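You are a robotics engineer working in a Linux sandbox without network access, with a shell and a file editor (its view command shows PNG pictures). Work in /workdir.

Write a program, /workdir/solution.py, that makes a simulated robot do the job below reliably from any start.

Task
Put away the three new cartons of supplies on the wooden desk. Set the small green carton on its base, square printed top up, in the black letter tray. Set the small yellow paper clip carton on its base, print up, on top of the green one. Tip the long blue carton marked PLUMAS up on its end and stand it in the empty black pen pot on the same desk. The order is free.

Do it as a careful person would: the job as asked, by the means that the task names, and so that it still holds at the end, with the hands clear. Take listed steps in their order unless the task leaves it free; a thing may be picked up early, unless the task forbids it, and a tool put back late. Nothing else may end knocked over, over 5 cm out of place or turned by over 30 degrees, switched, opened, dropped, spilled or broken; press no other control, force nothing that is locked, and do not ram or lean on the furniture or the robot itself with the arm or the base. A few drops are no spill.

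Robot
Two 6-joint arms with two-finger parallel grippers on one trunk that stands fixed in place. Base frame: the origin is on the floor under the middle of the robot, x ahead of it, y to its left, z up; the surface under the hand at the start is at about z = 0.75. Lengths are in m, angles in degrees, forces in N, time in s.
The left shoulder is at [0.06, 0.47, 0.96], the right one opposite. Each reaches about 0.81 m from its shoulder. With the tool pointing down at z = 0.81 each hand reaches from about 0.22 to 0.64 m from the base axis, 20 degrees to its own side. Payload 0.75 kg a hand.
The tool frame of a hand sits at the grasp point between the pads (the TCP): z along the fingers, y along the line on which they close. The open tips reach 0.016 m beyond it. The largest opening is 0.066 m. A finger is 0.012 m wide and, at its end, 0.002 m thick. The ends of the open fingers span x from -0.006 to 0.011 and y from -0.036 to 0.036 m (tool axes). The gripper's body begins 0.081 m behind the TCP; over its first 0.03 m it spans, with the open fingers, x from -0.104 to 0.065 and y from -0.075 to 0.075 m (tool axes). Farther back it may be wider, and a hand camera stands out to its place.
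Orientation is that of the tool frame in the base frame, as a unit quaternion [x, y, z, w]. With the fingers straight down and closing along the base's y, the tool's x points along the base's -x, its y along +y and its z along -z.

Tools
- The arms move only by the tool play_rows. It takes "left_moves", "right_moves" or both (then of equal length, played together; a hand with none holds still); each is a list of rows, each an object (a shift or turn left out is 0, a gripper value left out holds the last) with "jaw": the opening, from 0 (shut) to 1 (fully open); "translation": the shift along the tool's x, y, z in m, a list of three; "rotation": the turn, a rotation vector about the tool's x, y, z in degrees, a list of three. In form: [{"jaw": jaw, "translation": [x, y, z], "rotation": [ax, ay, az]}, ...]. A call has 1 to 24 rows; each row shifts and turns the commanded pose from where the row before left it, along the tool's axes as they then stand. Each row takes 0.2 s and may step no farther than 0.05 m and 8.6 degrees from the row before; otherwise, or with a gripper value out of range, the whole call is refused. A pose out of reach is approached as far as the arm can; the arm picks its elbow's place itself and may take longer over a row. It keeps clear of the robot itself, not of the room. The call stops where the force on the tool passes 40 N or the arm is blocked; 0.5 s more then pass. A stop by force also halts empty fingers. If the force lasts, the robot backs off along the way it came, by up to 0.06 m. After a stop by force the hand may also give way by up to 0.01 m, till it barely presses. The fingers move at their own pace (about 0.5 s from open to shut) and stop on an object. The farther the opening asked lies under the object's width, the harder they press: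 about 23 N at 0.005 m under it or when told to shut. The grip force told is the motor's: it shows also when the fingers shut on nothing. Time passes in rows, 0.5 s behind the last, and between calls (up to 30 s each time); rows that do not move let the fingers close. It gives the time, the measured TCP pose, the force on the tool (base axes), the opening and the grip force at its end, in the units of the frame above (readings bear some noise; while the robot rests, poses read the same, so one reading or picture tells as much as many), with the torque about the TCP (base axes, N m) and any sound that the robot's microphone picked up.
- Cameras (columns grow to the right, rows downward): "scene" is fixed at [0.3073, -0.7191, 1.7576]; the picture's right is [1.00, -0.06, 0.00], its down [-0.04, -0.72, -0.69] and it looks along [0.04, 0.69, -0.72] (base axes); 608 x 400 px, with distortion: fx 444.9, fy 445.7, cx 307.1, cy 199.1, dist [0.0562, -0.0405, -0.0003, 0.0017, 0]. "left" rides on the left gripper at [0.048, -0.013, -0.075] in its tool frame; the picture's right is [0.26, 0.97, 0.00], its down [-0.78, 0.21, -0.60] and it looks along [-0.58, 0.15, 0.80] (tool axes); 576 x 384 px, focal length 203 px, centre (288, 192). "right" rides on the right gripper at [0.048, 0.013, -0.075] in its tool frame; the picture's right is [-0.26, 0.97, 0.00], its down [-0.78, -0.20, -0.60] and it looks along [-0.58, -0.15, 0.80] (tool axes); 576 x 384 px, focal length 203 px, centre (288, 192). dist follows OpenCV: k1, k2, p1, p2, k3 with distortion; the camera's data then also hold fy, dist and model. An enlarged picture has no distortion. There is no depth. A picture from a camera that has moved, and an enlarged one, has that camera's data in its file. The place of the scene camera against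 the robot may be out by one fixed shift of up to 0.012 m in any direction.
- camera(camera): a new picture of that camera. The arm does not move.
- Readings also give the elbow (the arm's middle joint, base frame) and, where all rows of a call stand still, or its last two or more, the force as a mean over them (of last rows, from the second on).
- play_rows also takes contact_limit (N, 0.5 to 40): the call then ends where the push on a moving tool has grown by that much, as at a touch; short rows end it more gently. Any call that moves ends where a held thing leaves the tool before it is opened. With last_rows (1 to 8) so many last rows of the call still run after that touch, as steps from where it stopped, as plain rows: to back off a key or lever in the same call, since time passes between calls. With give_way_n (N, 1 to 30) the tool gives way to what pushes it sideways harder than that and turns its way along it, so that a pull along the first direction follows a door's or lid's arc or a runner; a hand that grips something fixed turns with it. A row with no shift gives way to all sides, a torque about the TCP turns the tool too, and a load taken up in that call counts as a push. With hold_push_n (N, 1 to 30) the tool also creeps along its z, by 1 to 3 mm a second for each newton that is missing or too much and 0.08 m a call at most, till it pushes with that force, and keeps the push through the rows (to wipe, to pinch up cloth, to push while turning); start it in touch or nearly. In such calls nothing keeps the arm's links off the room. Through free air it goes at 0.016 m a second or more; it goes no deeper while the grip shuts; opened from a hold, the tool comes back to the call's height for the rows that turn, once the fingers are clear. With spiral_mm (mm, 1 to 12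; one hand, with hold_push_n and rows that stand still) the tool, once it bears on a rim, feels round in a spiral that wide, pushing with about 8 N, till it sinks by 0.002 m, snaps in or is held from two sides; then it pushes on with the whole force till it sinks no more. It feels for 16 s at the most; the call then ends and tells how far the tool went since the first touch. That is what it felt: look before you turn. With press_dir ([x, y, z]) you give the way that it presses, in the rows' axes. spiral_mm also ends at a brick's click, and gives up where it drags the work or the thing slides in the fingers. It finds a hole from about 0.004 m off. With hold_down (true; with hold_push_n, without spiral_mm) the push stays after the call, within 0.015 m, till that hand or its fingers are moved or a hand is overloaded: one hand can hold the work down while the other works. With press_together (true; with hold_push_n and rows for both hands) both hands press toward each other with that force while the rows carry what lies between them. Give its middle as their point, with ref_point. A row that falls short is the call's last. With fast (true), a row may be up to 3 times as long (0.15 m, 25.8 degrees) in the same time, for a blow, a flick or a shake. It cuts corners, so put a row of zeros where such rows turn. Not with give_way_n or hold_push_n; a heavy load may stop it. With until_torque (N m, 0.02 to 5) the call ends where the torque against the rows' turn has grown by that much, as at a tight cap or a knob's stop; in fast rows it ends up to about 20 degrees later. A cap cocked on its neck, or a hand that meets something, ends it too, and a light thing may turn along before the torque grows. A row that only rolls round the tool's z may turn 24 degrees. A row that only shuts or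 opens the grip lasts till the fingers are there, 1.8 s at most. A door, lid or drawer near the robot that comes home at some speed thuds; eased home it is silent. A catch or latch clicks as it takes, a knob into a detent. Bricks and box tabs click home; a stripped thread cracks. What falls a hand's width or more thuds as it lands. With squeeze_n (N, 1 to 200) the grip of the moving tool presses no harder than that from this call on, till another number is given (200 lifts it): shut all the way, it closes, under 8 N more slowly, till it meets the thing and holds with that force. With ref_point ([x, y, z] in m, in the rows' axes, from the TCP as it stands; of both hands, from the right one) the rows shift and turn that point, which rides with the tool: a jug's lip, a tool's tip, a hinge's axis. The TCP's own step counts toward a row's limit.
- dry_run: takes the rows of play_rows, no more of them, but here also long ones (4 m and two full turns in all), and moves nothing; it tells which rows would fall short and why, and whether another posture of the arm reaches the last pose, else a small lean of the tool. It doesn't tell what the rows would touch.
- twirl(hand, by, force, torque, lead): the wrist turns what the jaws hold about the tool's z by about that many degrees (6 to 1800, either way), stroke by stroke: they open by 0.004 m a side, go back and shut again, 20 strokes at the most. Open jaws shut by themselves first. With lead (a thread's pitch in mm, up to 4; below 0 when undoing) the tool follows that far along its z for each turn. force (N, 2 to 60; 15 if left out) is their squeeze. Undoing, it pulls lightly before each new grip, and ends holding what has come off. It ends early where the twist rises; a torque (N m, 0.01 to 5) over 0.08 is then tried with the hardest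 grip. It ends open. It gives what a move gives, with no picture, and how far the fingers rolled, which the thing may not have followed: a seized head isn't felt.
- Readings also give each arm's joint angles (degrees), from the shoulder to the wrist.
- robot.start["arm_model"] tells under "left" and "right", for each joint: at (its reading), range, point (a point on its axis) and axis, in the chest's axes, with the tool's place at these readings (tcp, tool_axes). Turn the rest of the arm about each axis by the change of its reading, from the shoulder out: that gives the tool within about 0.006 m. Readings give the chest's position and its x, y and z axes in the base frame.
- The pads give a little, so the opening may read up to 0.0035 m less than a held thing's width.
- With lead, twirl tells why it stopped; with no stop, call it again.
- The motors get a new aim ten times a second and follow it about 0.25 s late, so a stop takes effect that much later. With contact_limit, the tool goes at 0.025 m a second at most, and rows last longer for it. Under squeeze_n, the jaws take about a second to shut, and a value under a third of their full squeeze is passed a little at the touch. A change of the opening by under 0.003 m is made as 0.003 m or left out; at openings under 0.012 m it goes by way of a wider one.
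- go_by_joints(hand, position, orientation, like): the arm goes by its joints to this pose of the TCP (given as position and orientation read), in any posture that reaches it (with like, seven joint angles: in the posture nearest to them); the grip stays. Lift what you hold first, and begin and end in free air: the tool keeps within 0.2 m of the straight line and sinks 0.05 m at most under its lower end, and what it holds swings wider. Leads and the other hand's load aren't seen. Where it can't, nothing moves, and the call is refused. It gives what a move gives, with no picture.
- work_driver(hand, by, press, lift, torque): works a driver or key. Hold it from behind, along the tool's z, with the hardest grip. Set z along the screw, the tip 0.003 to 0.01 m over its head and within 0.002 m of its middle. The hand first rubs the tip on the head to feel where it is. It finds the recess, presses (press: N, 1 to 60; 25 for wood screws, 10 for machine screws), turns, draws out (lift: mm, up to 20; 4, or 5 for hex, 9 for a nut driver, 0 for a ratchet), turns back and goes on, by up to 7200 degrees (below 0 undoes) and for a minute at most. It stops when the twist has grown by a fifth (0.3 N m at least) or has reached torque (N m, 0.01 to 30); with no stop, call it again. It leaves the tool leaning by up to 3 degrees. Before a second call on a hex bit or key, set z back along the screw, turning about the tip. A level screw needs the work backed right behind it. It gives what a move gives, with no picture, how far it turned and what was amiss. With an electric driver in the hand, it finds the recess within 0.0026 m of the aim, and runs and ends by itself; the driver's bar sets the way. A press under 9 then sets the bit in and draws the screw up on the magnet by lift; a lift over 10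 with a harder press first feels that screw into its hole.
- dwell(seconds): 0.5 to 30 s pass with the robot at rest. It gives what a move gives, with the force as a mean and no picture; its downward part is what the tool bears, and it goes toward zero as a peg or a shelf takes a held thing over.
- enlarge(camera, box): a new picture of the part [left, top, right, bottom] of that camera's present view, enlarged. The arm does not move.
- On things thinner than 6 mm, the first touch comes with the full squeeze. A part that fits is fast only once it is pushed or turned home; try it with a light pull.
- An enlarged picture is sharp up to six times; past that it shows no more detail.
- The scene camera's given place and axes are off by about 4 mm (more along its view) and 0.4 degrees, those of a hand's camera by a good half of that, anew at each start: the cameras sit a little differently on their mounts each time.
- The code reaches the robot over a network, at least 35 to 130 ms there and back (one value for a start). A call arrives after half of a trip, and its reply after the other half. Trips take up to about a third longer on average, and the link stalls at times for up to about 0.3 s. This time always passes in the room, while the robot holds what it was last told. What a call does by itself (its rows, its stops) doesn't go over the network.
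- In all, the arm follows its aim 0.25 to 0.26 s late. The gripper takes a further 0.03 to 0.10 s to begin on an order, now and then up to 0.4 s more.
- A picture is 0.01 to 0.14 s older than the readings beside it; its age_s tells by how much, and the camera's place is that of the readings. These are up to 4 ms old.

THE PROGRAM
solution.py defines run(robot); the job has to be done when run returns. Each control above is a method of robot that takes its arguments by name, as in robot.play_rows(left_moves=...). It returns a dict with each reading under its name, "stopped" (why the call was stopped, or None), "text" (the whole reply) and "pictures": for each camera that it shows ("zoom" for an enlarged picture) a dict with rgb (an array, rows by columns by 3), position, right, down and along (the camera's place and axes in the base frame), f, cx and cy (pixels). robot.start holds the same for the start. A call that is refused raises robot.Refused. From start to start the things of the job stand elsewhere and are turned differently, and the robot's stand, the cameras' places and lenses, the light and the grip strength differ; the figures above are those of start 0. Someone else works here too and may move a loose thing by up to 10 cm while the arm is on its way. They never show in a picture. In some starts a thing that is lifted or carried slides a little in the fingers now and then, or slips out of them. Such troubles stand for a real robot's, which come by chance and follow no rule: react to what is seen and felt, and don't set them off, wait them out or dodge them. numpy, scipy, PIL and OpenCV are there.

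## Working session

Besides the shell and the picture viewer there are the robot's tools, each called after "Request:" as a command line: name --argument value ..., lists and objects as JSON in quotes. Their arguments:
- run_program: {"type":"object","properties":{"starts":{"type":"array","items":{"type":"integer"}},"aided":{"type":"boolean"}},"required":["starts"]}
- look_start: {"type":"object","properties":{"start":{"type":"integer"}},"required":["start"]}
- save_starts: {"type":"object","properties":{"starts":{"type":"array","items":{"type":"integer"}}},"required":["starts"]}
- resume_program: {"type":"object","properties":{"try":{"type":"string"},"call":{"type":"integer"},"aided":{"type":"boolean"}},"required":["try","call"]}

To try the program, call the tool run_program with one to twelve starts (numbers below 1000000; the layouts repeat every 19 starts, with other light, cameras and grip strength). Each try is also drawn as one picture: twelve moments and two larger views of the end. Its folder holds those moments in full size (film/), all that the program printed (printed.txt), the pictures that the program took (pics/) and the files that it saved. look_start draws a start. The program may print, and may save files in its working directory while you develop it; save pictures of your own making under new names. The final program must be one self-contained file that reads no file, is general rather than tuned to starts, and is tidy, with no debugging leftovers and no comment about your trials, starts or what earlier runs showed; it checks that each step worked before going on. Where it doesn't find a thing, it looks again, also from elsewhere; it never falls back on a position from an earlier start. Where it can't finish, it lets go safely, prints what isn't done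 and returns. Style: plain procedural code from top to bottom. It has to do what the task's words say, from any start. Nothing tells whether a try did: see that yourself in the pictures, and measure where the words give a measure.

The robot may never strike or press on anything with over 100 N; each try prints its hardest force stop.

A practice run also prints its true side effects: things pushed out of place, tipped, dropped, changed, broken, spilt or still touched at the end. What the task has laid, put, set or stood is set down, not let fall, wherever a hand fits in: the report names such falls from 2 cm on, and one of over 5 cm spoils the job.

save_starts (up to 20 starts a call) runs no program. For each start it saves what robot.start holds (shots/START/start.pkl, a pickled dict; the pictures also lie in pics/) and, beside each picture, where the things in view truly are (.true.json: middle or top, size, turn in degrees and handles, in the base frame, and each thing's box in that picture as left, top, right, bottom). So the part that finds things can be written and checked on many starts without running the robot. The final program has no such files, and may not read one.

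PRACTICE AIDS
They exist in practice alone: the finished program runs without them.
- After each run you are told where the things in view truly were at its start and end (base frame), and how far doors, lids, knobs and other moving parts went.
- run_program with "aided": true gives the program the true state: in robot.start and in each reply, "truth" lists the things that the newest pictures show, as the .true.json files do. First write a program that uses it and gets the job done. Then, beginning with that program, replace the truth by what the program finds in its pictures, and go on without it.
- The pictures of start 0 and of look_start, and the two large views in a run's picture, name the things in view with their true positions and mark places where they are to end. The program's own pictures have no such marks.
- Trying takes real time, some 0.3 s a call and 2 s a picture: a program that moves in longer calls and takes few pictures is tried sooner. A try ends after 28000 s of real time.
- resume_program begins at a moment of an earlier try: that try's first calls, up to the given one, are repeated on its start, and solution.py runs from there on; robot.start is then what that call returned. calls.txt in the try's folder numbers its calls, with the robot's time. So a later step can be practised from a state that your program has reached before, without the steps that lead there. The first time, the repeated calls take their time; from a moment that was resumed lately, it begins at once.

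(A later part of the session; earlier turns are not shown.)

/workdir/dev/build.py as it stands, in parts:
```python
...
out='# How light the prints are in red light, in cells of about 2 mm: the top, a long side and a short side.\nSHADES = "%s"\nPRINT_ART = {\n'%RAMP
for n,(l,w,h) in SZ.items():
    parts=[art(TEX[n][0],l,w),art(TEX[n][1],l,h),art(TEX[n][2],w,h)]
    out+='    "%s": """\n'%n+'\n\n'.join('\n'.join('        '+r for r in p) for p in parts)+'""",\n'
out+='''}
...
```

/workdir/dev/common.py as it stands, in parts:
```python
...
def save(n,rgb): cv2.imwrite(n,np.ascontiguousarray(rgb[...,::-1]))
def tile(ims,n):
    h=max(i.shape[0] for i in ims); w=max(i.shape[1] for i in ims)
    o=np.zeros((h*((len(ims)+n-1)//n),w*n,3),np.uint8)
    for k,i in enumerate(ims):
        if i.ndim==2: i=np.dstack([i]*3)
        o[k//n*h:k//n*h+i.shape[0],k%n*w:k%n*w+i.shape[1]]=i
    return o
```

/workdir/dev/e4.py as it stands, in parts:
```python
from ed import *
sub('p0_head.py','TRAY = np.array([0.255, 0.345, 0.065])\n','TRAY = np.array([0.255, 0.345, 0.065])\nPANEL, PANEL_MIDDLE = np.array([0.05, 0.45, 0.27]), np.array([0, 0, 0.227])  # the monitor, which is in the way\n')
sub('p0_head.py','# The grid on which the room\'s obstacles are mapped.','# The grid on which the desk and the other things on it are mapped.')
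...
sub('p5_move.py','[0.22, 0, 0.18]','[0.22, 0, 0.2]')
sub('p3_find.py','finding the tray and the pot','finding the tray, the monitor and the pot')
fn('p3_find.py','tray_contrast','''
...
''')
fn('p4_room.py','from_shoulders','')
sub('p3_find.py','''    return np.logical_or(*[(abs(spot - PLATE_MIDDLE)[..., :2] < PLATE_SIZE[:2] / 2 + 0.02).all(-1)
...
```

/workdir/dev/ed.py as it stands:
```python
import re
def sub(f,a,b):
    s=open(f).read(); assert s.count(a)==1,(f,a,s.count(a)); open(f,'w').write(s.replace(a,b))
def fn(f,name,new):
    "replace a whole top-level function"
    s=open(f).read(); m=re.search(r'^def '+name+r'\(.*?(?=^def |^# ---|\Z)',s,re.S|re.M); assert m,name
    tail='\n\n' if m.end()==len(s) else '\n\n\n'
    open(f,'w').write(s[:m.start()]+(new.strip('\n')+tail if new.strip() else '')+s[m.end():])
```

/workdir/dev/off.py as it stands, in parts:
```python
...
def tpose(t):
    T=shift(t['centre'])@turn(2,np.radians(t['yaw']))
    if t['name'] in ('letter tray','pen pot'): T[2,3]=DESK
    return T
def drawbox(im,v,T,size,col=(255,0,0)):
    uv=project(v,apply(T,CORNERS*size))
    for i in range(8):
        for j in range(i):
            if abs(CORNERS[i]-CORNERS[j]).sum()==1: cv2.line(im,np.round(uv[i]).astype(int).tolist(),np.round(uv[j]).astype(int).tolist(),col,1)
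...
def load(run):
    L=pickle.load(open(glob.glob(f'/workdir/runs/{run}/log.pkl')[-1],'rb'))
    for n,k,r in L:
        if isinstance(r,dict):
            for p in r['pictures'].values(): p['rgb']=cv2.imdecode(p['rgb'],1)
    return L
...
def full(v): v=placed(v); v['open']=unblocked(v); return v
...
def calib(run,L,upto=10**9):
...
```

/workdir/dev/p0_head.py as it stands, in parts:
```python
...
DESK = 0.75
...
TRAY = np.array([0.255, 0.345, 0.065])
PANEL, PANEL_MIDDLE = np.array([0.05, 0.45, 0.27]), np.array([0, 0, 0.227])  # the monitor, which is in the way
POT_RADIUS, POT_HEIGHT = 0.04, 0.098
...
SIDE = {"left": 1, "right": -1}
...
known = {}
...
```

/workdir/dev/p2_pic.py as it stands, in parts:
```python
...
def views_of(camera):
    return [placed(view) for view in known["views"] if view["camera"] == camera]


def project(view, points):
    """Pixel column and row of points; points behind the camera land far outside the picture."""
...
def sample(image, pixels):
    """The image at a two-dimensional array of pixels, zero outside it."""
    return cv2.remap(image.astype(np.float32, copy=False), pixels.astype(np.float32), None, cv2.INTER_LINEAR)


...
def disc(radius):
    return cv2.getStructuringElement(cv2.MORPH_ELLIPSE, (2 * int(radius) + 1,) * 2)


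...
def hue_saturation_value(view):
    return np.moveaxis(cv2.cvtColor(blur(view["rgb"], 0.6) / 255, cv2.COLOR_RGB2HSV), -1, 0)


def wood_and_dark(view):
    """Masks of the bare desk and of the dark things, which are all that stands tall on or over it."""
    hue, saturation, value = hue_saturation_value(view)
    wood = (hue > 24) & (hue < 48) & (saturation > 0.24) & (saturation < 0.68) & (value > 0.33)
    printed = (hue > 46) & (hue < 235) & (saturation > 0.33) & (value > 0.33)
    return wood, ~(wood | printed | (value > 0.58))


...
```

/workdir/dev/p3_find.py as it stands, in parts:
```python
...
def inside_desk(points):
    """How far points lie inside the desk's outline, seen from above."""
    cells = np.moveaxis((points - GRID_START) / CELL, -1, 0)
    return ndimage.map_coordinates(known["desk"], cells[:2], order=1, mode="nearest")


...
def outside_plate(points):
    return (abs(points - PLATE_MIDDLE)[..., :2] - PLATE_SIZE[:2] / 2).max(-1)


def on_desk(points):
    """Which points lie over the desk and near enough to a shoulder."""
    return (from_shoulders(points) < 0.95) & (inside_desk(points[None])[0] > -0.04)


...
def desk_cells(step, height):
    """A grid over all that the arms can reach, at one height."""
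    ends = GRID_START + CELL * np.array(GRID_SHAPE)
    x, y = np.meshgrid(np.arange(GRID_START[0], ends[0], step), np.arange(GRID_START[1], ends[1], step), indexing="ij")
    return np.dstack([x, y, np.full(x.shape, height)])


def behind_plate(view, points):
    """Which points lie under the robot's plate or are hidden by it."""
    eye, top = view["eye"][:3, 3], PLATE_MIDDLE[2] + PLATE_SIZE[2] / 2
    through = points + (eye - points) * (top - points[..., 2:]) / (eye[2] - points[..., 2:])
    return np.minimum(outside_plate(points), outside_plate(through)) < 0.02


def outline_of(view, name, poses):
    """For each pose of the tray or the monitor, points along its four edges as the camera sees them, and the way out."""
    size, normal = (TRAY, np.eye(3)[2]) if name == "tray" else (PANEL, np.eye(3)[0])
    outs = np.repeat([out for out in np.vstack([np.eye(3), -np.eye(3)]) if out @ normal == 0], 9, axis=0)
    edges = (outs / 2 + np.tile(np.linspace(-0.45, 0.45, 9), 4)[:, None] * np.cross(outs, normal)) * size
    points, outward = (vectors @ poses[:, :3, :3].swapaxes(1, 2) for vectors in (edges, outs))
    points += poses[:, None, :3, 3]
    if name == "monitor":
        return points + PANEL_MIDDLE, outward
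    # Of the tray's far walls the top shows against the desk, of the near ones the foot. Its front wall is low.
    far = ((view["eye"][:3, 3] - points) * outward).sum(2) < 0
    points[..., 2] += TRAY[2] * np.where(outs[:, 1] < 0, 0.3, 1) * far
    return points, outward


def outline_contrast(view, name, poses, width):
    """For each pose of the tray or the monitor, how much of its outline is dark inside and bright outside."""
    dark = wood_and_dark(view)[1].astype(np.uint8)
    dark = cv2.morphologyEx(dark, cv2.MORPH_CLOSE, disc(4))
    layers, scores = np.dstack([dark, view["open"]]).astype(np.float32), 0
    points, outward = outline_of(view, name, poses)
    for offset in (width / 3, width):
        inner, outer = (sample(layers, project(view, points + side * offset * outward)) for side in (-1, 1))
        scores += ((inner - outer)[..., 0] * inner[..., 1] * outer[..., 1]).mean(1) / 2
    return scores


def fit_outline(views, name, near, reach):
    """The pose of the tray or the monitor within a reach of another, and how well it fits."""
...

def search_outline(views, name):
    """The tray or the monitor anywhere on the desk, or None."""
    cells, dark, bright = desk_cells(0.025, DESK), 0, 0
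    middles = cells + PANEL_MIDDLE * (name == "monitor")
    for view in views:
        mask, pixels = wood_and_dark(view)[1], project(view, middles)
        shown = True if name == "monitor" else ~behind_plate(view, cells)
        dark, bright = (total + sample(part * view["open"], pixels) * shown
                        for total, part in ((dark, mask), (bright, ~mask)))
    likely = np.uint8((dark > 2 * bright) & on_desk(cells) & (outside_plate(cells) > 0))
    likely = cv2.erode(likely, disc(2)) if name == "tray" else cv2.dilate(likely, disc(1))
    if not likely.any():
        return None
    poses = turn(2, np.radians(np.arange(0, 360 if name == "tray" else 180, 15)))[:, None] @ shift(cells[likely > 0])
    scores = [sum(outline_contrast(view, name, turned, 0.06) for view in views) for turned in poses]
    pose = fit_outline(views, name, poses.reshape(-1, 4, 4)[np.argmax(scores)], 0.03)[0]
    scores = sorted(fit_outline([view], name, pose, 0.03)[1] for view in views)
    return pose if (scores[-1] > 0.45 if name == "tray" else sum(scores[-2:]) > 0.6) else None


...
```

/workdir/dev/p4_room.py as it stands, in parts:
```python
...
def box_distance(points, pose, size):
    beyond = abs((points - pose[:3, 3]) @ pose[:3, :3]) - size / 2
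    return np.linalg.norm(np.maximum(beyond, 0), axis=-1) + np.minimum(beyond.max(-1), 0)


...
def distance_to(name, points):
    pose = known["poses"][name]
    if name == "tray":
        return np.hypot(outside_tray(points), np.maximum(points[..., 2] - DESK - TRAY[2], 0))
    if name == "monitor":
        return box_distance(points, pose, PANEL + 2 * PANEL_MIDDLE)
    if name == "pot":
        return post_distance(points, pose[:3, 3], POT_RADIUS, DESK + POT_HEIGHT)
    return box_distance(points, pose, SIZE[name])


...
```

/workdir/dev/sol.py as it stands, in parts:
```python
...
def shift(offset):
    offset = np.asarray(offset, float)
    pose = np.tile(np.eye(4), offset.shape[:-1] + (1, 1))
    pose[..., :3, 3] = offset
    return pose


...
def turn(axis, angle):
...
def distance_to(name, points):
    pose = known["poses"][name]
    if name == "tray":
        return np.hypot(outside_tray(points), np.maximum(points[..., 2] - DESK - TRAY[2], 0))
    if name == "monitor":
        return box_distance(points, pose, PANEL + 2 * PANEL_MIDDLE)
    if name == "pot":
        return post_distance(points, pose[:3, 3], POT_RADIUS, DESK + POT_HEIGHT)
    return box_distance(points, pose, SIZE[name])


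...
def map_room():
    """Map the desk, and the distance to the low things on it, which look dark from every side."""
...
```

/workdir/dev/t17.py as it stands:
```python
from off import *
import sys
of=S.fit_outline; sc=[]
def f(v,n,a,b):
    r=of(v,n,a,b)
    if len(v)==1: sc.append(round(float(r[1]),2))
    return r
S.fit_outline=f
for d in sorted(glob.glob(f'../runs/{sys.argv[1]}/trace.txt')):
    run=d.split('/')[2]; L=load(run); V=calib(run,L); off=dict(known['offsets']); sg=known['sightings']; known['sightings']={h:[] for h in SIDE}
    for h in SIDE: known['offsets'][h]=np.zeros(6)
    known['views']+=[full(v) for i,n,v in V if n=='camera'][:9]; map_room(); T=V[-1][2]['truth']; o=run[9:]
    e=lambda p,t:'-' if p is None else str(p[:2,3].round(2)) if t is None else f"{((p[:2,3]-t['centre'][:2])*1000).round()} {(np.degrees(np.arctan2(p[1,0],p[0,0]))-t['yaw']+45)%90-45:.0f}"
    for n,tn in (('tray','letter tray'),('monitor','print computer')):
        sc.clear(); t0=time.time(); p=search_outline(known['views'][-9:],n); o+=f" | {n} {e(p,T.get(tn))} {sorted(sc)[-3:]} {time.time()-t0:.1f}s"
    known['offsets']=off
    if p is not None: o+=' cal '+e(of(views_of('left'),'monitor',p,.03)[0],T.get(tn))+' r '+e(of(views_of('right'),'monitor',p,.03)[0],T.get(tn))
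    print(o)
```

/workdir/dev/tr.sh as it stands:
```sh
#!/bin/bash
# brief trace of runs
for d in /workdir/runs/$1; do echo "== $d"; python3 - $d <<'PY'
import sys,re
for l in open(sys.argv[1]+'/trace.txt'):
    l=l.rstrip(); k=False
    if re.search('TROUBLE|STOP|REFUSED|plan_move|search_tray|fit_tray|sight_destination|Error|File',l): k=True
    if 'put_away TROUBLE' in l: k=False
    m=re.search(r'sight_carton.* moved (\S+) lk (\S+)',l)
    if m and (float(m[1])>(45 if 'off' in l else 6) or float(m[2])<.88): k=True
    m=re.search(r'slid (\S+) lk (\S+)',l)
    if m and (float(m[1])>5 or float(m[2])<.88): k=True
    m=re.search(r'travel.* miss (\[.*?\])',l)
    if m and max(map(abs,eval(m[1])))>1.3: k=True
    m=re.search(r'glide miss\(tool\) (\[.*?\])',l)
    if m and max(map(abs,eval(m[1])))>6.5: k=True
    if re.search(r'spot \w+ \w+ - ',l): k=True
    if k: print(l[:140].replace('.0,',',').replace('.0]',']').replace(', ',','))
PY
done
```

```bash
cd /workdir/dev && python3 - <<'E'
from ed import *
sub('p3_find.py','poses = turn(2, np.radians(np.arange(0, 360 if name == "tray" else 180, 15)))[:, None] @ shift(cells[likely > 0])','poses = shift(cells[likely > 0]) @ turn(2, np.radians(np.arange(0, 360 if name == "tray" else 180, 15)))[:, None]')
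E
sed -i 's/search_tray|fit_tray/search_outline|fit_outline/' tr.sh; cat build.py; python3 build.py wrap.py && python3 t17.py '010*'
```

```text
import pickle,sys,numpy as np,cv2,glob
TEX=pickle.load(open('/workdir/dev/prints.pkl','rb'))
SZ={'green':(60,60,40),'yellow':(70,48,26),'blue':(155,55,24)}; RAMP='.,:-=+*%#@'
def art(t,w,h):
    a=cv2.resize(t,(round(w/2),round(h/2)),interpolation=cv2.INTER_AREA); return [''.join(RAMP[v] for v in r) for r in np.clip(np.round(a*9),0,9).astype(int)]
out='# How light the prints are in red light, in cells of about 2 mm: the top, a long side and a short side.\nSHADES = "%s"\nPRINT_ART = {\n'%RAMP
for n,(l,w,h) in SZ.items():
    parts=[art(TEX[n][0],l,w),art(TEX[n][1],l,h),art(TEX[n][2],w,h)]
    out+='    "%s": """\n'%n+'\n\n'.join('\n'.join('        '+r for r in p) for p in parts)+'""",\n'
out+='''}
# A carton's base is plain, so its outline within a margin stands in for a print.
BASE_MARGIN = 0.006
PRINTS = {name: [np.array([[SHADES.index(mark) / 9 for mark in row] for row in face.split()])
                 for face in art.split("\\n\\n")] for name, art in PRINT_ART.items()}
PRINTS = {name: faces + [np.pad(np.ones_like(faces[TOP]), 3)] for name, faces in PRINTS.items()}'''
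src=''.join(open(f).read() for f in sorted(glob.glob('/workdir/dev/p[0-9]_*.py'))).replace('#PRINTS#',out).rstrip()+'\n'
open('/workdir/dev/sol.py','w').write(src)
if len(sys.argv)>1:
    if sys.argv[1]!='final': src+=''.join(open('/workdir/dev/'+f).read() for f in sys.argv[1:])
    open('/workdir/solution.py','w').write(src)
19 | tray [ -6. -14.] -0 [0.66, 0.66, 0.67] 1.0s | monitor - [0.26, 0.27, 0.29] 0.9s
20 | tray [ -2. -10.] -0 [0.7, 0.71, 0.72] 1.0s | monitor - [0.3, 0.3, 0.3] 1.0s
22 | tray [34. 18.] 1 [0.59, 0.6, 0.6] 1.0s | monitor - [0.27, 0.27, 0.28] 0.9s
24 | tray [  9. -16.] 0 [0.5, 0.5, 0.5] 1.0s | monitor - [0.27, 0.27, 0.27] 0.9s
25 | tray - [0.29, 0.32, 0.34] 1.0s | monitor [ 0.5  -0.24] [0.32, 0.32, 0.32] 1.0s cal [ 0.51 -0.2 ] r [ 0.47 -0.27]
26 | tray [  5. -14.] -1 [0.63, 0.64, 0.66] 1.0s | monitor - [0.14, 0.16, 0.17] 0.9s
27 | tray [24. 46.] 4 [0.35, 0.38, 0.5] 1.1s | monitor - [0.04, 0.12, 0.22] 1.0s
28 | tray [3. 9.] -0 [0.54, 0.61, 0.67] 1.1s | monitor [0.47 0.92] [0.26, 0.28, 0.6] 0.9s cal [0.46 0.96] r [0.47 0.92]
29 | tray [ -7. -28.] -2 [0.68, 0.68, 0.69] 1.1s | monitor - [0.29, 0.29, 0.29] 1.1s
30 | tray [-11. -16.] -0 [0.69, 0.69, 0.69] 1.2s | monitor - [0.16, 0.16, 0.16] 0.9s
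```

```bash
cd /workdir/dev && cat t16.py; cat > t18.py <<'E'
from off import *
import sys
rows=[]
for run in sys.argv[1:]:
    L=load(run); V=calib(run,L); known['sightings']={h:[] for h in SIDE}
    for h in SIDE: known['offsets'][h]=np.zeros(6)
    vs=[full(v) for i,n,v in V if n=='camera'][:9]; T=V[-1][2]['truth']
    ims=[]
    for v in [vs[6]]+[v for v in vs if v['camera']=='left']:
        im=v['rgb'].copy(); dark=cv2.morphologyEx(wood_and_dark(v)[1].astype(np.uint8),cv2.MORPH_CLOSE,disc(4))
        im[(dark*v['open'])>0,2]=150; im[v['open']==0,0]=120
        t=T.get('print computer')
        if t:
            P=shift([*t['centre'][:2],DESK])@turn(2,np.radians(t['yaw']+90))
            drawbox(im,v,P@shift(PANEL_MIDDLE),PANEL); print(run,v['camera'],[round(float(fit_outline([v],'monitor',P,.03)[1]),2)])
        ims.append(cv2.resize(im,(480,320)))
    rows.append(np.hstack(ims[:4]))
cv2.imwrite('../m.png',np.vstack(rows)[...,::-1])
E
python3 t18.py 010_start22 010_start30 010_start25
```

```text
from off import *
import sys
ims=[]
for run in sys.argv[1:]:
    L=load(run); V=calib(run,L); keep=[int(m) for m in re.findall(r'^\[(\d+) .* off ',open(f'../runs/{run}/trace.txt').read(),re.M)]
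    W=known['views']+[full(v) for i,n,v in V if n=='camera'][:9]+[full(v) for i,n,v in V if i in keep and n=='camera']
    t=[v['truth']['print computer'] for i,n,v in V if 'print computer' in v['truth']]
    for v in [v for v in W if v['camera']=='left'][:5]:
        w,d=wood_and_dark(v); im=v['rgb'].copy(); im[d]=im[d]//2+np.array([0,0,127],np.uint8); im[v['open']==0,0]=200
        if t: drawbox(im,v,tpose(t[0])@shift([0,-.01,.046]),np.array([.45,.04,.27]),(0,255,0))
        ims.append(cv2.resize(im,(300,200),interpolation=cv2.INTER_AREA))
C.save('../m.png',C.tile(ims,5))
010_start22 scene [0.15]
010_start22 left [0.18]
010_start22 left [0.23]
010_start22 left [0.43]
010_start30 scene [0.17]
010_start30 left [0.16]
010_start30 left [0.29]
010_start30 left [0.31]
```

View /workdir/m.png

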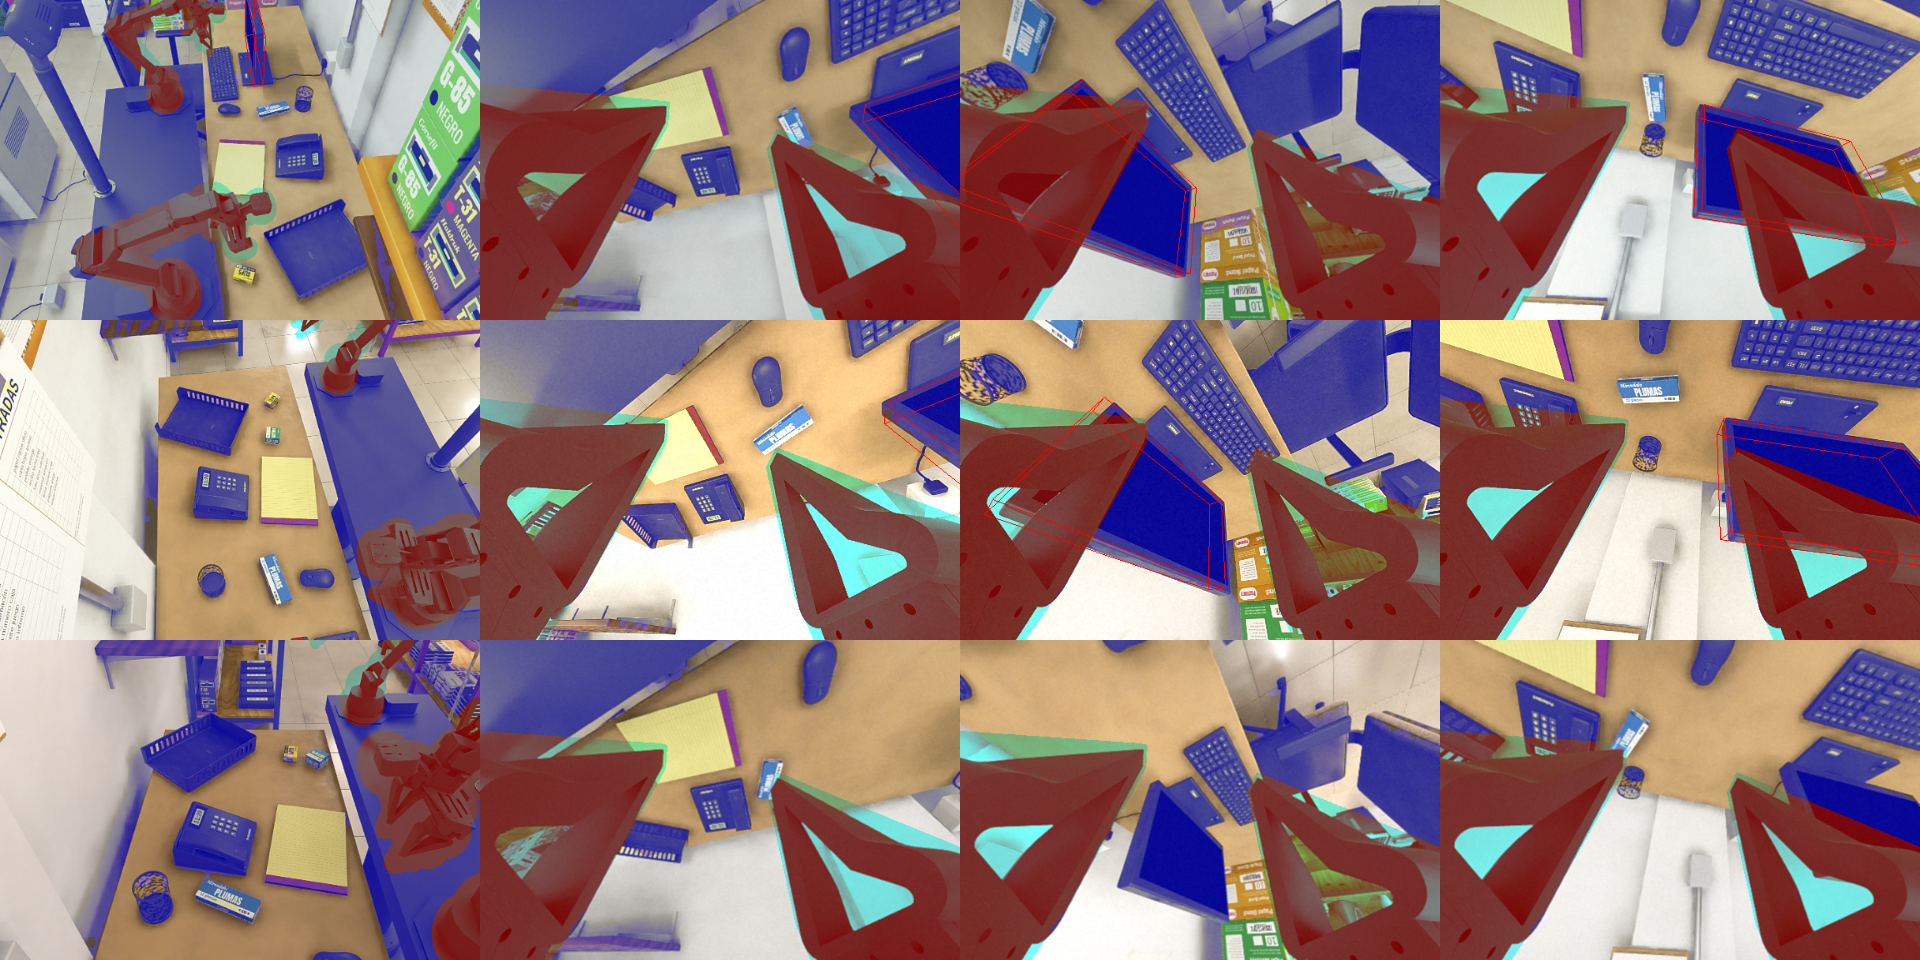

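```bash
cd /workdir/dev && diff <(sed -n '/^def tray_contrast/,/^def rim_contrast/p;/^def tray_outline/,/^def tray_contrast/p' bak1/p3_find.py) /dev/null | cut -c3- ; cat > t19.py <<'E'
from off import *
import sys
for d in sorted(glob.glob(f'../runs/{sys.argv[1]}/trace.txt')):
    run=d.split('/')[2]; L=load(run); V=calib(run,L)
    vs=[full(v) for i,n,v in V if n=='camera'][:9]; o=run
    for v in vs:
        if v['camera']!='left': continue
        val=hue_saturation_value(v)[2]; w,dk=wood_and_dark(v); m=(v['open']>0)&dk
        o+=' | '+str(np.round(np.quantile(val[m],[.01,.05,.2,.5])*100).astype(int))+f' {np.median(val[w]):.2f}'
    print(o)
E
python3 t19.py '010*'
```

```text
45d0
def tray_contrast(view, poses, width):
    """For each pose of the tray, how much of its outline is dark inside and bright outside, over a width."""
    dark = wood_and_dark(view)[1].astype(np.uint8)
    dark = cv2.morphologyEx(dark, cv2.MORPH_CLOSE, disc(1 + 0.008 * pixels_per_metre(view, poses[:, :3, 3].mean(0))))
    layers, along, scores = np.dstack([dark, view["open"]]).astype(np.float32), np.linspace(-0.45, 0.45, 9)[:, None], 0
    for out, top in (((1, 0, 0), 1), ((-1, 0, 0), 1), ((0, 1, 0), 1), ((0, -1, 0), 0.3)):
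        edge = (np.array(out) / 2 + along * np.cross(out, [0, 0, 1])) * TRAY
        points, outward = edge @ poses[:, :3, :3].swapaxes(1, 2) + poses[:, None, :3, 3], poses[:, None, :3, :3] @ out
        points[..., 2] = DESK + top * TRAY[2] * (((view["eye"][:3, 3] - points) * outward).sum(2) < 0)
        for offset in (width / 3, width):
            inner, outer = (sample(layers, project(view, points + side * offset * outward)) for side in (-1, 1))
            scores += ((inner - outer)[..., 0] * inner[..., 1] * outer[..., 1]).mean(1) / 8
    return scores


def fit_tray(views, near, reach):
    """The tray's pose within a reach of another, and how well it fits; what the pictures leave open stays as it was."""
    pose = near
    for span, step, turns in ((reach, 0.015, np.arange(-24, 25, 6)), (0.016, 0.004, np.arange(-4.5, 5, 1.5))):
        steps = np.arange(-round(span / step), round(span / step) + 1) * step
        x, y, angle = (grid.ravel() for grid in np.meshgrid(steps, steps, np.radians(turns)))
        poses = shift(np.column_stack([x, y, 0 * x])) @ pose @ turn(2, angle)
        scores = np.sum([tray_contrast(view, poses, 3 * step) for view in views], 0)
        change = np.linalg.norm((poses - near)[:, :3] * [0.15, 0, 0, 1], axis=(1, 2))
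        best = np.argmax(scores - 0.4 * change)
        pose = poses[best]
    return pose, scores[best]


def search_tray(views):
    """The tray anywhere on the desk, or None."""
    cells, dark, bright = desk_cells(0.025, DESK), 0, 0
    for view in views:
        mask, pixels, shown = wood_and_dark(view)[1], project(view, cells), ~behind_plate(view, cells)
        dark, bright = (total + sample(part * view["open"], pixels) * shown
                        for total, part in ((dark, mask), (bright, ~mask)))
    middles = [cell for cell in cells[cv2.erode(np.uint8(dark > 2 * bright), disc(2)) > 0] if within_reach(cell)]
    if not middles:
        return None
    poses = (shift(middles)[:, None] @ turn(2, np.radians(np.arange(0, 360, 15)))).reshape(-1, 4, 4)
    pose = fit_tray(views, poses[np.argmax(sum(tray_contrast(view, poses, 0.06) for view in views))], 0.03)[0]
    return pose if max(fit_tray([view], pose, 0.03)[1] for view in views) > 0.45 else None


def rim_contrast(view, feet, step):
010_start19 | [ 5  6 22 31] 0.75 | [ 5  6 16 23] 0.84 | [ 6  6 19 28] 0.87
010_start20 | [ 5  7 23 30] 0.74 | [ 6  7 16 24] 0.89 | [ 3  4 15 21] 0.65
010_start22 | [ 3  4 17 28] 0.68 | [ 4  4 14 19] 0.65 | [ 5  5 18 26] 0.75
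010_start24 | [ 8 25 32 40] 0.95 | [ 6  6  7 24] 0.79 | [ 5  5  6 20] 0.79
010_start25 | [19 21 25 28] 0.74 | [ 5  5  7 23] 0.83 | [ 4  5 16 24] 0.79
010_start26 | [17 22 29 34] 0.80 | [ 4  4 11 23] 0.75 | [ 4  4  5 25] 0.81
010_start27 | [20 24 29 34] 0.96 | [23 26 29 35] 0.98 | [17 19 23 27] 0.97 | [14 16 23 32] 0.95 | [18 22 25 29] 0.91 | [24 24 25 29] 1.00 | [20 21 22 24] 0.91
010_start28 | [15 19 25 32] 0.75 | [ 4  4  6 21] 0.79 | [ 4  4  6 23] 0.78
010_start29 | [ 5  6 20 31] 0.74 | [ 7  7 17 27] 0.88 | [ 4  5  6 23] 0.78
010_start30 | [ 6  8 30 38] 0.93 | [ 4  5  7 24] 0.83 | [ 3  4  5 22] 0.77
```

```bash
cd /workdir/dev && grep -h search_tray ../runs/010*/trace.txt | cut -c1-100 | head -14; python3 - <<'E'
from off import *
for run in ['010_start25','010_start22']:
    L=load(run); V=calib(run,L); known['sightings']={h:[] for h in SIDE}
    for h in SIDE: known['offsets'][h]=np.zeros(6)
    vs=[full(v) for i,n,v in V if n=='camera'][:9]; T=V[-1][2]['truth']; P=tpose(T['letter tray'])
    known['views']+=vs; map_room()
    print(P[:2,3],on_desk(P[:3,3]),inside_desk(P[None,:3,3]))
    for v in vs:
        p,s=fit_outline([v],'tray',P,.03); print(v['camera'],round(s,2),((p-P)[:2,3]*1000).round())
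E
```

```text
[17 25s] search_tray [0.643, -0.286, 0.75] err [-6.0, -14.0, -32.0] yaw -0.5 
[17 24s] search_tray [0.696, -0.339, 0.75] err [-2.0, -9.0, -32.0] yaw -2.0 (1.1s)
[17 24s] search_tray [0.604, -0.335, 0.75] err [34.0, 18.0, -32.0] yaw 0.5 (1.0s)
[17 23s] search_tray [0.679, -0.286, 0.75] err [9.0, -12.0, -32.0] yaw -2.5 
[17 24s] search_tray [0.675, -0.321, 0.75] err [-10.0, -34.0, -32.0] yaw -0.5 
[18 27s] search_tray [0.664, -0.321, 0.75] err [8.0, -14.0, -32.0] yaw 178.0 
[14 30s] search_tray [0.688, 0.238, 0.75] err [10.0, -29.0, -32.0] yaw -1.0 
[17 24s] search_tray [0.621, -0.271, 0.75] err [3.0, 9.0, -32.0] yaw -0.5 
[17 25s] search_tray [0.635, -0.497, 0.75] err [-12.0, -31.0, -32.0] yaw -0.0 (1.3s)
[17 24s] search_tray [0.667, -0.357, 0.75] err [-11.0, -16.0, -32.0] yaw 0.0 (1.2s)
[ 0.683 -0.289] True [-0.034]
scene 0.62 [ -7. -34.]
left 0.25 [ 30. -22.]
right 0.49 [27.  4.]
scene 0.62 [ -7. -34.]
left 0.0 [0. 0.]
right 0.25 [-34.   8.]
scene 0.62 [ -7. -34.]
left 0.11 [  7. -27.]
right 0.48 [-4.  0.]
[ 0.57  -0.353] True [0.268]
scene 0.63 [34. 19.]
left 0.22 [ -7. -46.]
right 0.61 [46. -1.]
scene 0.61 [34. 19.]
left 0.0 [0. 0.]
right 0.3 [-19.   4.]
scene 0.6 [30. 19.]
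left 0.06 [  0. -46.]
right 0.51 [15. -3.]
```

```bash
cd /workdir/dev && grep fit_tray ../runs/010*/trace.txt | cut -c13-120 | head -14; python3 - <<'E'
from off import *
ims=[]
for run in ['010_start25','010_start22']:
    L=load(run); V=calib(run,L)
    vs=[full(v) for i,n,v in V if n=='camera'][:13]; T=V[-1][2]['truth']; P=tpose(T['letter tray'])
    for v in [vs[0],vs[2],vs[10],vs[11]]:
        p,s=fit_outline([v],'tray',P,.03); print(v['camera'],round(s,2),((p-P)[:2,3]*1000).round())
        im=v['rgb'].copy(); dark=cv2.morphologyEx(wood_and_dark(v)[1].astype(np.uint8),cv2.MORPH_CLOSE,disc(4)); im[(dark*v['open'])>0,2]=150
        drawbox(im,v,P@shift([0,0,TRAY[2]/2]),TRAY,(0,255,0)); drawbox(im,v,p@shift([0,0,TRAY[2]/2]),TRAY); ims.append(cv2.resize(im,(480,320)))
C.save('../m.png',C.tile(ims,4))
E
```

```text
start19/trace.txt:[43 66s] fit_tray 0.72 moved 4 err [13.0, 1.0, -32.0] yaw -0.5 
start20/trace.txt:[44 63s] fit_tray 0.73 moved 3 err [3.0, -5.0, -32.0] yaw -0.5 
start22/trace.txt:[48 78s] fit_tray 0.51 moved 8 err [-1.0, 15.0, -32.0] yaw -1.0 
start24/trace.txt:[43 64s] fit_tray 0.71 moved 9 err [9.0, -5.0, -32.0] yaw -2.5 
start25/trace.txt:[43 64s] fit_tray 0.68 moved 4 err [9.0, 7.0, -32.0] yaw 1.0 
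start26/trace.txt:[45 70s] fit_tray 0.74 moved 1 err [11.0, -3.0, -32.0] yaw 179.5 
start27/trace.txt:[39 73s] fit_tray 0.53 moved 0 err [10.0, -7.0, -32.0] yaw 0.5 
start28/trace.txt:[50 80s] fit_tray 0.79 moved 4 err [11.0, 1.0, -32.0] yaw -0.5 
start29/trace.txt:[69 104s] fit_tray 0.91 moved 0 err [18.0, -1.0, -32.0] yaw -1.5 
start30/trace.txt:[65 95s] fit_tray 0.77 moved 7 err [0.0, -1.0, -32.0] yaw 1.5 
scene 0.62 [ -7. -34.]
right 0.49 [12. 11.]
right 0.14 [11. 15.]
right 0.36 [15. 22.]
scene 0.63 [34. 19.]
right 0.61 [42. 11.]
left 0.29 [-8. -4.]
right 0.61 [38. 12.]
```

View /workdir/m.png

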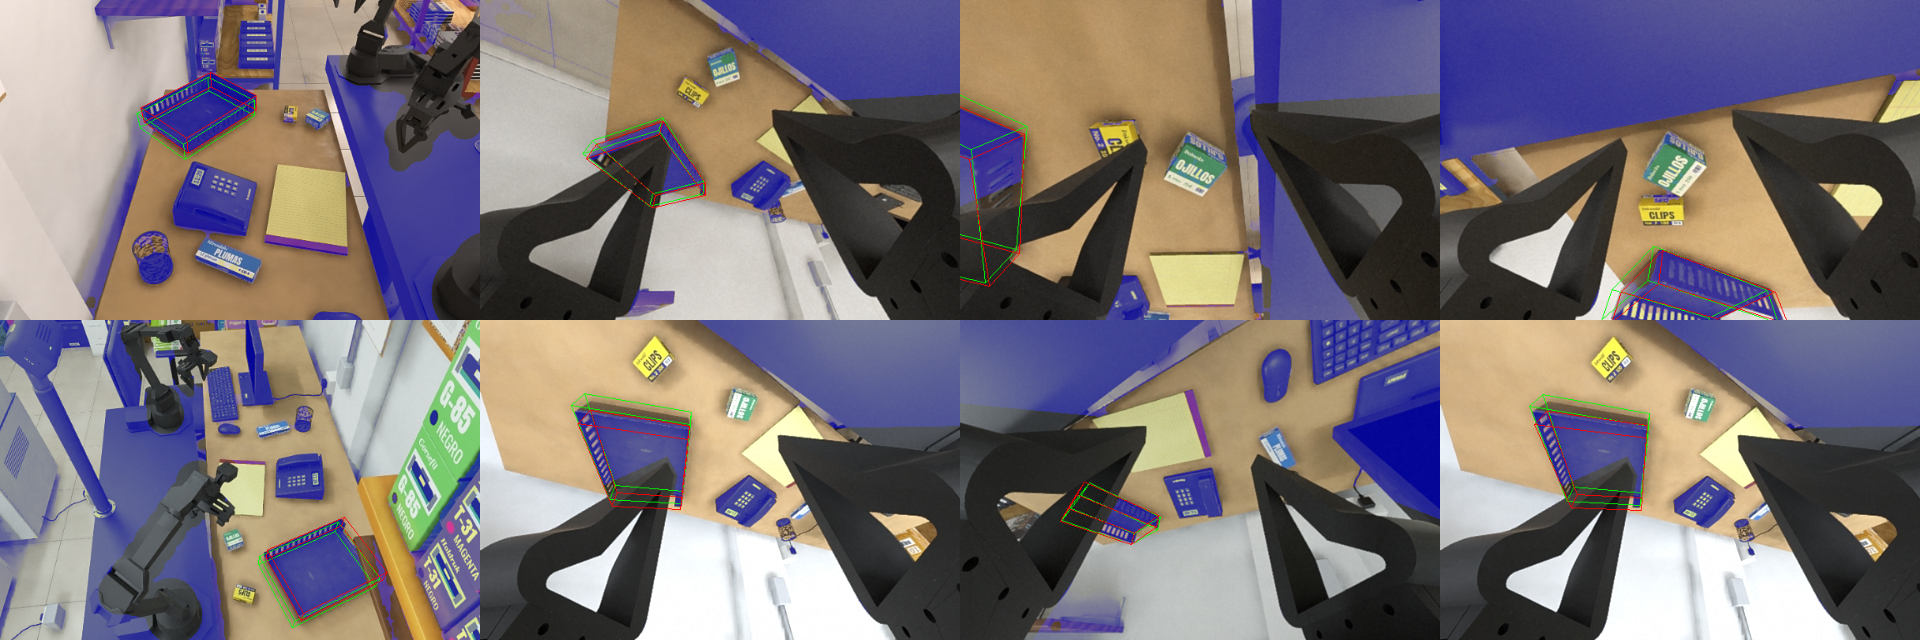

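```bash
cd /workdir/dev && python3 - <<'E'
from ed import *
sub('p0_head.py','PANEL, PANEL_MIDDLE = np.array([0.05, 0.45, 0.27]), np.array([0, 0, 0.227])  # the monitor, which is in the way',
'''MONITOR = np.array([0.05, 0.46, 0.365])  # it stands in the way; its frame lies under the screen, with x to the back
SCREEN, SCREEN_MIDDLE = np.array([0, 0.43, 0.245]), np.array([0, 0, 0.23])''')
sub('p4_room.py','box_distance(points, pose, PANEL + 2 * PANEL_MIDDLE)','box_distance(points, pose @ shift(MONITOR * [0.4, 0, 0.5]), MONITOR)')
sub('p3_find.py','(PANEL, np.eye(3)[0])','(SCREEN, np.eye(3)[0])')
sub('p3_find.py','return points + PANEL_MIDDLE, outward','return points + SCREEN_MIDDLE, outward')
sub('p3_find.py','(inside_desk(points[None])[0] > -0.04)','(inside_desk(points[None])[0] > -0.12)')
sub('p3_find.py','''    """For each pose of the tray or the monitor, points along its four edges as the camera sees them, and the way out."""''','''    """For each pose of the tray or the monitor's screen, points along its four edges as seen, and the way out."""''')
fn('p3_find.py','outline_contrast','''
def silhouette(view, name):
    """1 where the picture is as dark as the tray, or as black as the monitor's screen."""
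    mask = wood_and_dark(view)[1] if name == "tray" else hue_saturation_value(view)[2] < 0.11
    return cv2.morphologyEx(np.uint8(mask), cv2.MORPH_CLOSE, disc(4))


def outline_contrast(view, name, poses, width):
    """For each pose of the tray or the monitor, how much of its outline is dark inside and brighter outside."""
    layers, scores = np.dstack([silhouette(view, name), view["open"]]).astype(np.float32), 0
    points, outward = outline_of(view, name, poses)
    for offset in (width / 3, width):
        inner, outer = (sample(layers, project(view, points + side * offset * outward)) for side in (-1, 1))
        scores += ((inner - outer)[..., 0] * inner[..., 1] * outer[..., 1]).mean(1) / 2
    from_behind = ((view["eye"][:3, 3] - poses[:, :3, 3]) * poses[:, :3, 0]).sum(1) > 0
    return scores if name == "tray" else scores * ~from_behind
''')
fn('p3_find.py','search_outline','''
def search_outline(views, name):
    """The tray or the monitor anywhere on the desk, or None."""
    cells, dark, bright = desk_cells(0.025, DESK), 0, 0
    for view in views:
        mask, pixels = silhouette(view, name), project(view, cells if name == "tray" else cells + SCREEN_MIDDLE)
        shown = ~behind_plate(view, cells) if name == "tray" else True
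        dark, bright = (total + sample(part * view["open"], pixels) * shown
                        for total, part in ((dark, mask), (bright, 1 - mask)))
    likely = cv2.erode(np.uint8(dark > 2 * bright), disc(2)) if name == "tray" else cv2.dilate(dark, disc(2))
    likely = (likely > 0) & on_desk(cells) & (outside_plate(cells) > 0.05)
    if not likely.any():
        return None
    poses = shift(cells[likely]) @ turn(2, np.radians(np.arange(0, 360, 15)))[:, None]
    scores = [sum(outline_contrast(view, name, turned, 0.06) for view in views) for turned in poses]
    pose = fit_outline(views, name, poses.reshape(-1, 4, 4)[np.argmax(scores)], 0.03)[0]
    score = max(fit_outline([view], name, pose, 0.03)[1] for view in views)
    return pose if score > (0.45 if name == "tray" else 0.1) else None
''')
E
python3 build.py wrap.py && python3 t17.py '010*'
```

```text
19 | tray [ -6. -14.] -0 [0.66, 0.66, 0.67] 1.0s | monitor [-16. -12.] -3 [0.25, 0.47, 0.48] 0.8s cal [-43.  10.] 0 r [-16. -12.] -3
20 | tray [ -2. -10.] -0 [0.7, 0.71, 0.72] 0.9s | monitor [-17.  10.] 0 [0.19, 0.45, 0.45] 1.0s cal [-21.  -1.] -2 r [-17.  10.] 0
22 | tray [34. 18.] 1 [0.59, 0.6, 0.6] 0.9s | monitor [-17.  -6.] -2 [0.29, 0.53, 0.55] 0.9s cal [-43.   6.] -0 r [-17.  -6.] -2
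24 | tray [  9. -16.] 0 [0.5, 0.5, 0.5] 0.9s | monitor [-26.  -4.] -2 [0.08, 0.33, 0.51] 0.7s cal [-33.  -0.] -0 r [-26.  -4.] -2
25 | tray [ -8. -33.] -0 [0.62, 0.62, 0.62] 0.9s | monitor [ 0.57 -0.13] [0.1, 0.1, 0.11] 0.8s cal [ 0.57 -0.13] r [ 0.57 -0.13]
26 | tray [  5. -14.] -1 [0.63, 0.64, 0.66] 0.9s | monitor [ 0.64 -0.34] [0.17, 0.19, 0.19] 0.8s cal [ 0.63 -0.34] r [ 0.64 -0.34]
27 | tray [24. 46.] 4 [0.35, 0.38, 0.5] 1.0s | monitor [0.63 0.2 ] [0.0, 0.0, 0.15] 0.8s cal [0.63 0.2 ] r [0.63 0.2 ]
28 | tray [3. 9.] -0 [0.54, 0.61, 0.67] 1.0s | monitor [0.45 0.97] [0.3, 0.31, 0.7] 0.9s cal [0.46 0.98] r [0.45 0.97]
29 | tray [ -4. -27.] -0 [0.64, 0.67, 0.68] 1.0s | monitor [-43.  21.] 1 [0.28, 0.53, 0.67] 1.1s cal [-28.  -1.] -2 r [-43.  21.] 1
30 | tray [-11. -16.] -0 [0.69, 0.69, 0.69] 1.0s | monitor [-27.  19.] 0 [0.17, 0.34, 0.64] 0.9s cal [-31.  -4.] -2 r [-27.  19.] 0
```

```bash
cd /workdir/dev && python3 - <<'E'
from ed import *
fn('p3_find.py','silhouette','''
def silhouette(view, name):
    """1 where the picture is as dark as the tray, or as black as the monitor's screen looks to a hand's camera."""
    wood, mask = wood_and_dark(view)
    if name == "monitor":
        mask = (hue_saturation_value(view)[2] < 0.1) & (view["camera"] in SIDE)
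    return cv2.morphologyEx(np.uint8(mask), cv2.MORPH_CLOSE, disc(4))
''')
sub('p3_find.py','''    wood, mask = wood_and_dark(view)
    if name == "monitor":
        mask =''','''    if name == "tray":
        mask = wood_and_dark(view)[1]
    else:
        mask =''')
sub('p3_find.py','else 0.1) else None','else 0.25) else None')
E
python3 build.py wrap.py && python3 t17.py '0*' 2>&1 | cut -d'|' -f1,3
```

```text
2 | monitor [-49.   5.] 2 [0.0, 0.3, 0.46] 0.7s cal [-23.   2.] 1 r [-49.   5.] 2
1 | monitor [-25.   6.] 0 [0.19, 0.47, 0.5] 0.8s cal [-29.  -1.] -2 r [-25.   6.] 0
13 | monitor [-33.  15.] 1 [0.18, 0.5, 0.58] 0.7s cal [-33.   4.] -0 r [-33.  15.] 1
4 | monitor [ -98. -138.] 6 [0.0, 0.3, 0.35] 0.6s cal [-64. -96.] 10 r [ -98. -138.] 6
8 | monitor - [] 0.0s
2 | monitor [-47.  10.] 0 [0.0, 0.34, 0.66] 0.7s cal [-17.  -6.] -2 r [-47.  10.] 0
19 | monitor [-16. -12.] -3 [0.25, 0.47, 0.48] 0.7s cal [-43.  10.] 0 r [-16. -12.] -3
20 | monitor [-17.  10.] 0 [0.19, 0.44, 0.45] 0.8s cal [-21.  -1.] -2 r [-17.  10.] 0
22 | monitor [-12.  -3.] -0 [0.27, 0.49, 0.57] 0.7s cal [-42.   9.] -0 r [-12.  -3.] -0
24 | monitor [-30. -13.] -2 [0.08, 0.33, 0.5] 0.6s cal [-34.   2.] -0 r [-30. -13.] -2
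25 | monitor [0.5  0.87] [0.0, 0.14, 0.37] 0.6s cal [0.45 0.9 ] r [0.5  0.87]
26 | monitor [0.44 0.95] [0.0, 0.2, 0.42] 0.6s cal [0.41 0.99] r [0.44 0.95]
27 | monitor - [] 0.0s
28 | monitor [0.45 0.98] [0.0, 0.3, 0.69] 0.6s cal [0.46 0.99] r [0.45 0.98]
29 | monitor [-44.  21.] 1 [0.28, 0.51, 0.69] 0.7s cal [-29.  -1.] -2 r [-44.  21.] 1
30 | monitor [-23.  15.] 2 [0.16, 0.33, 0.62] 0.7s cal [-30.  -0.] -2 r [-23.  15.] 2
```

```bash
cd /workdir/dev && ls -d ../runs/*start4 ../runs/*start8; cat > t18.py <<'E'
from off import *
import sys
rows=[]
for run in sys.argv[1:]:
    L=load(run); V=calib(run,L); known['sightings']={h:[] for h in SIDE}
    for h in SIDE: known['offsets'][h]=np.zeros(6)
    vs=[full(v) for i,n,v in V if n=='camera'][:9]; T=V[-1][2]['truth']; known['views']+=vs; map_room()
    P=search_outline(vs,'monitor'); ims=[]
    for v in views_of('left'):
        im=v['rgb'].copy(); im[(silhouette(v,'monitor')*v['open'])>0,2]=150; im[v['open']==0,0]=120
        if P is not None: drawbox(im,v,P@shift(SCREEN_MIDDLE),SCREEN,(0,255,0))
        ims.append(cv2.resize(im,(420,280)))
    rows.append(np.hstack(ims[:4]))
cv2.imwrite('../m.png',np.vstack(rows)[...,::-1])
E
python3 t18.py '00*_start4' 010_start25 010_start27
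```

```text
../runs/003_start8
../runs/004_start4
../runs/008_start4
../runs/008_start8
```

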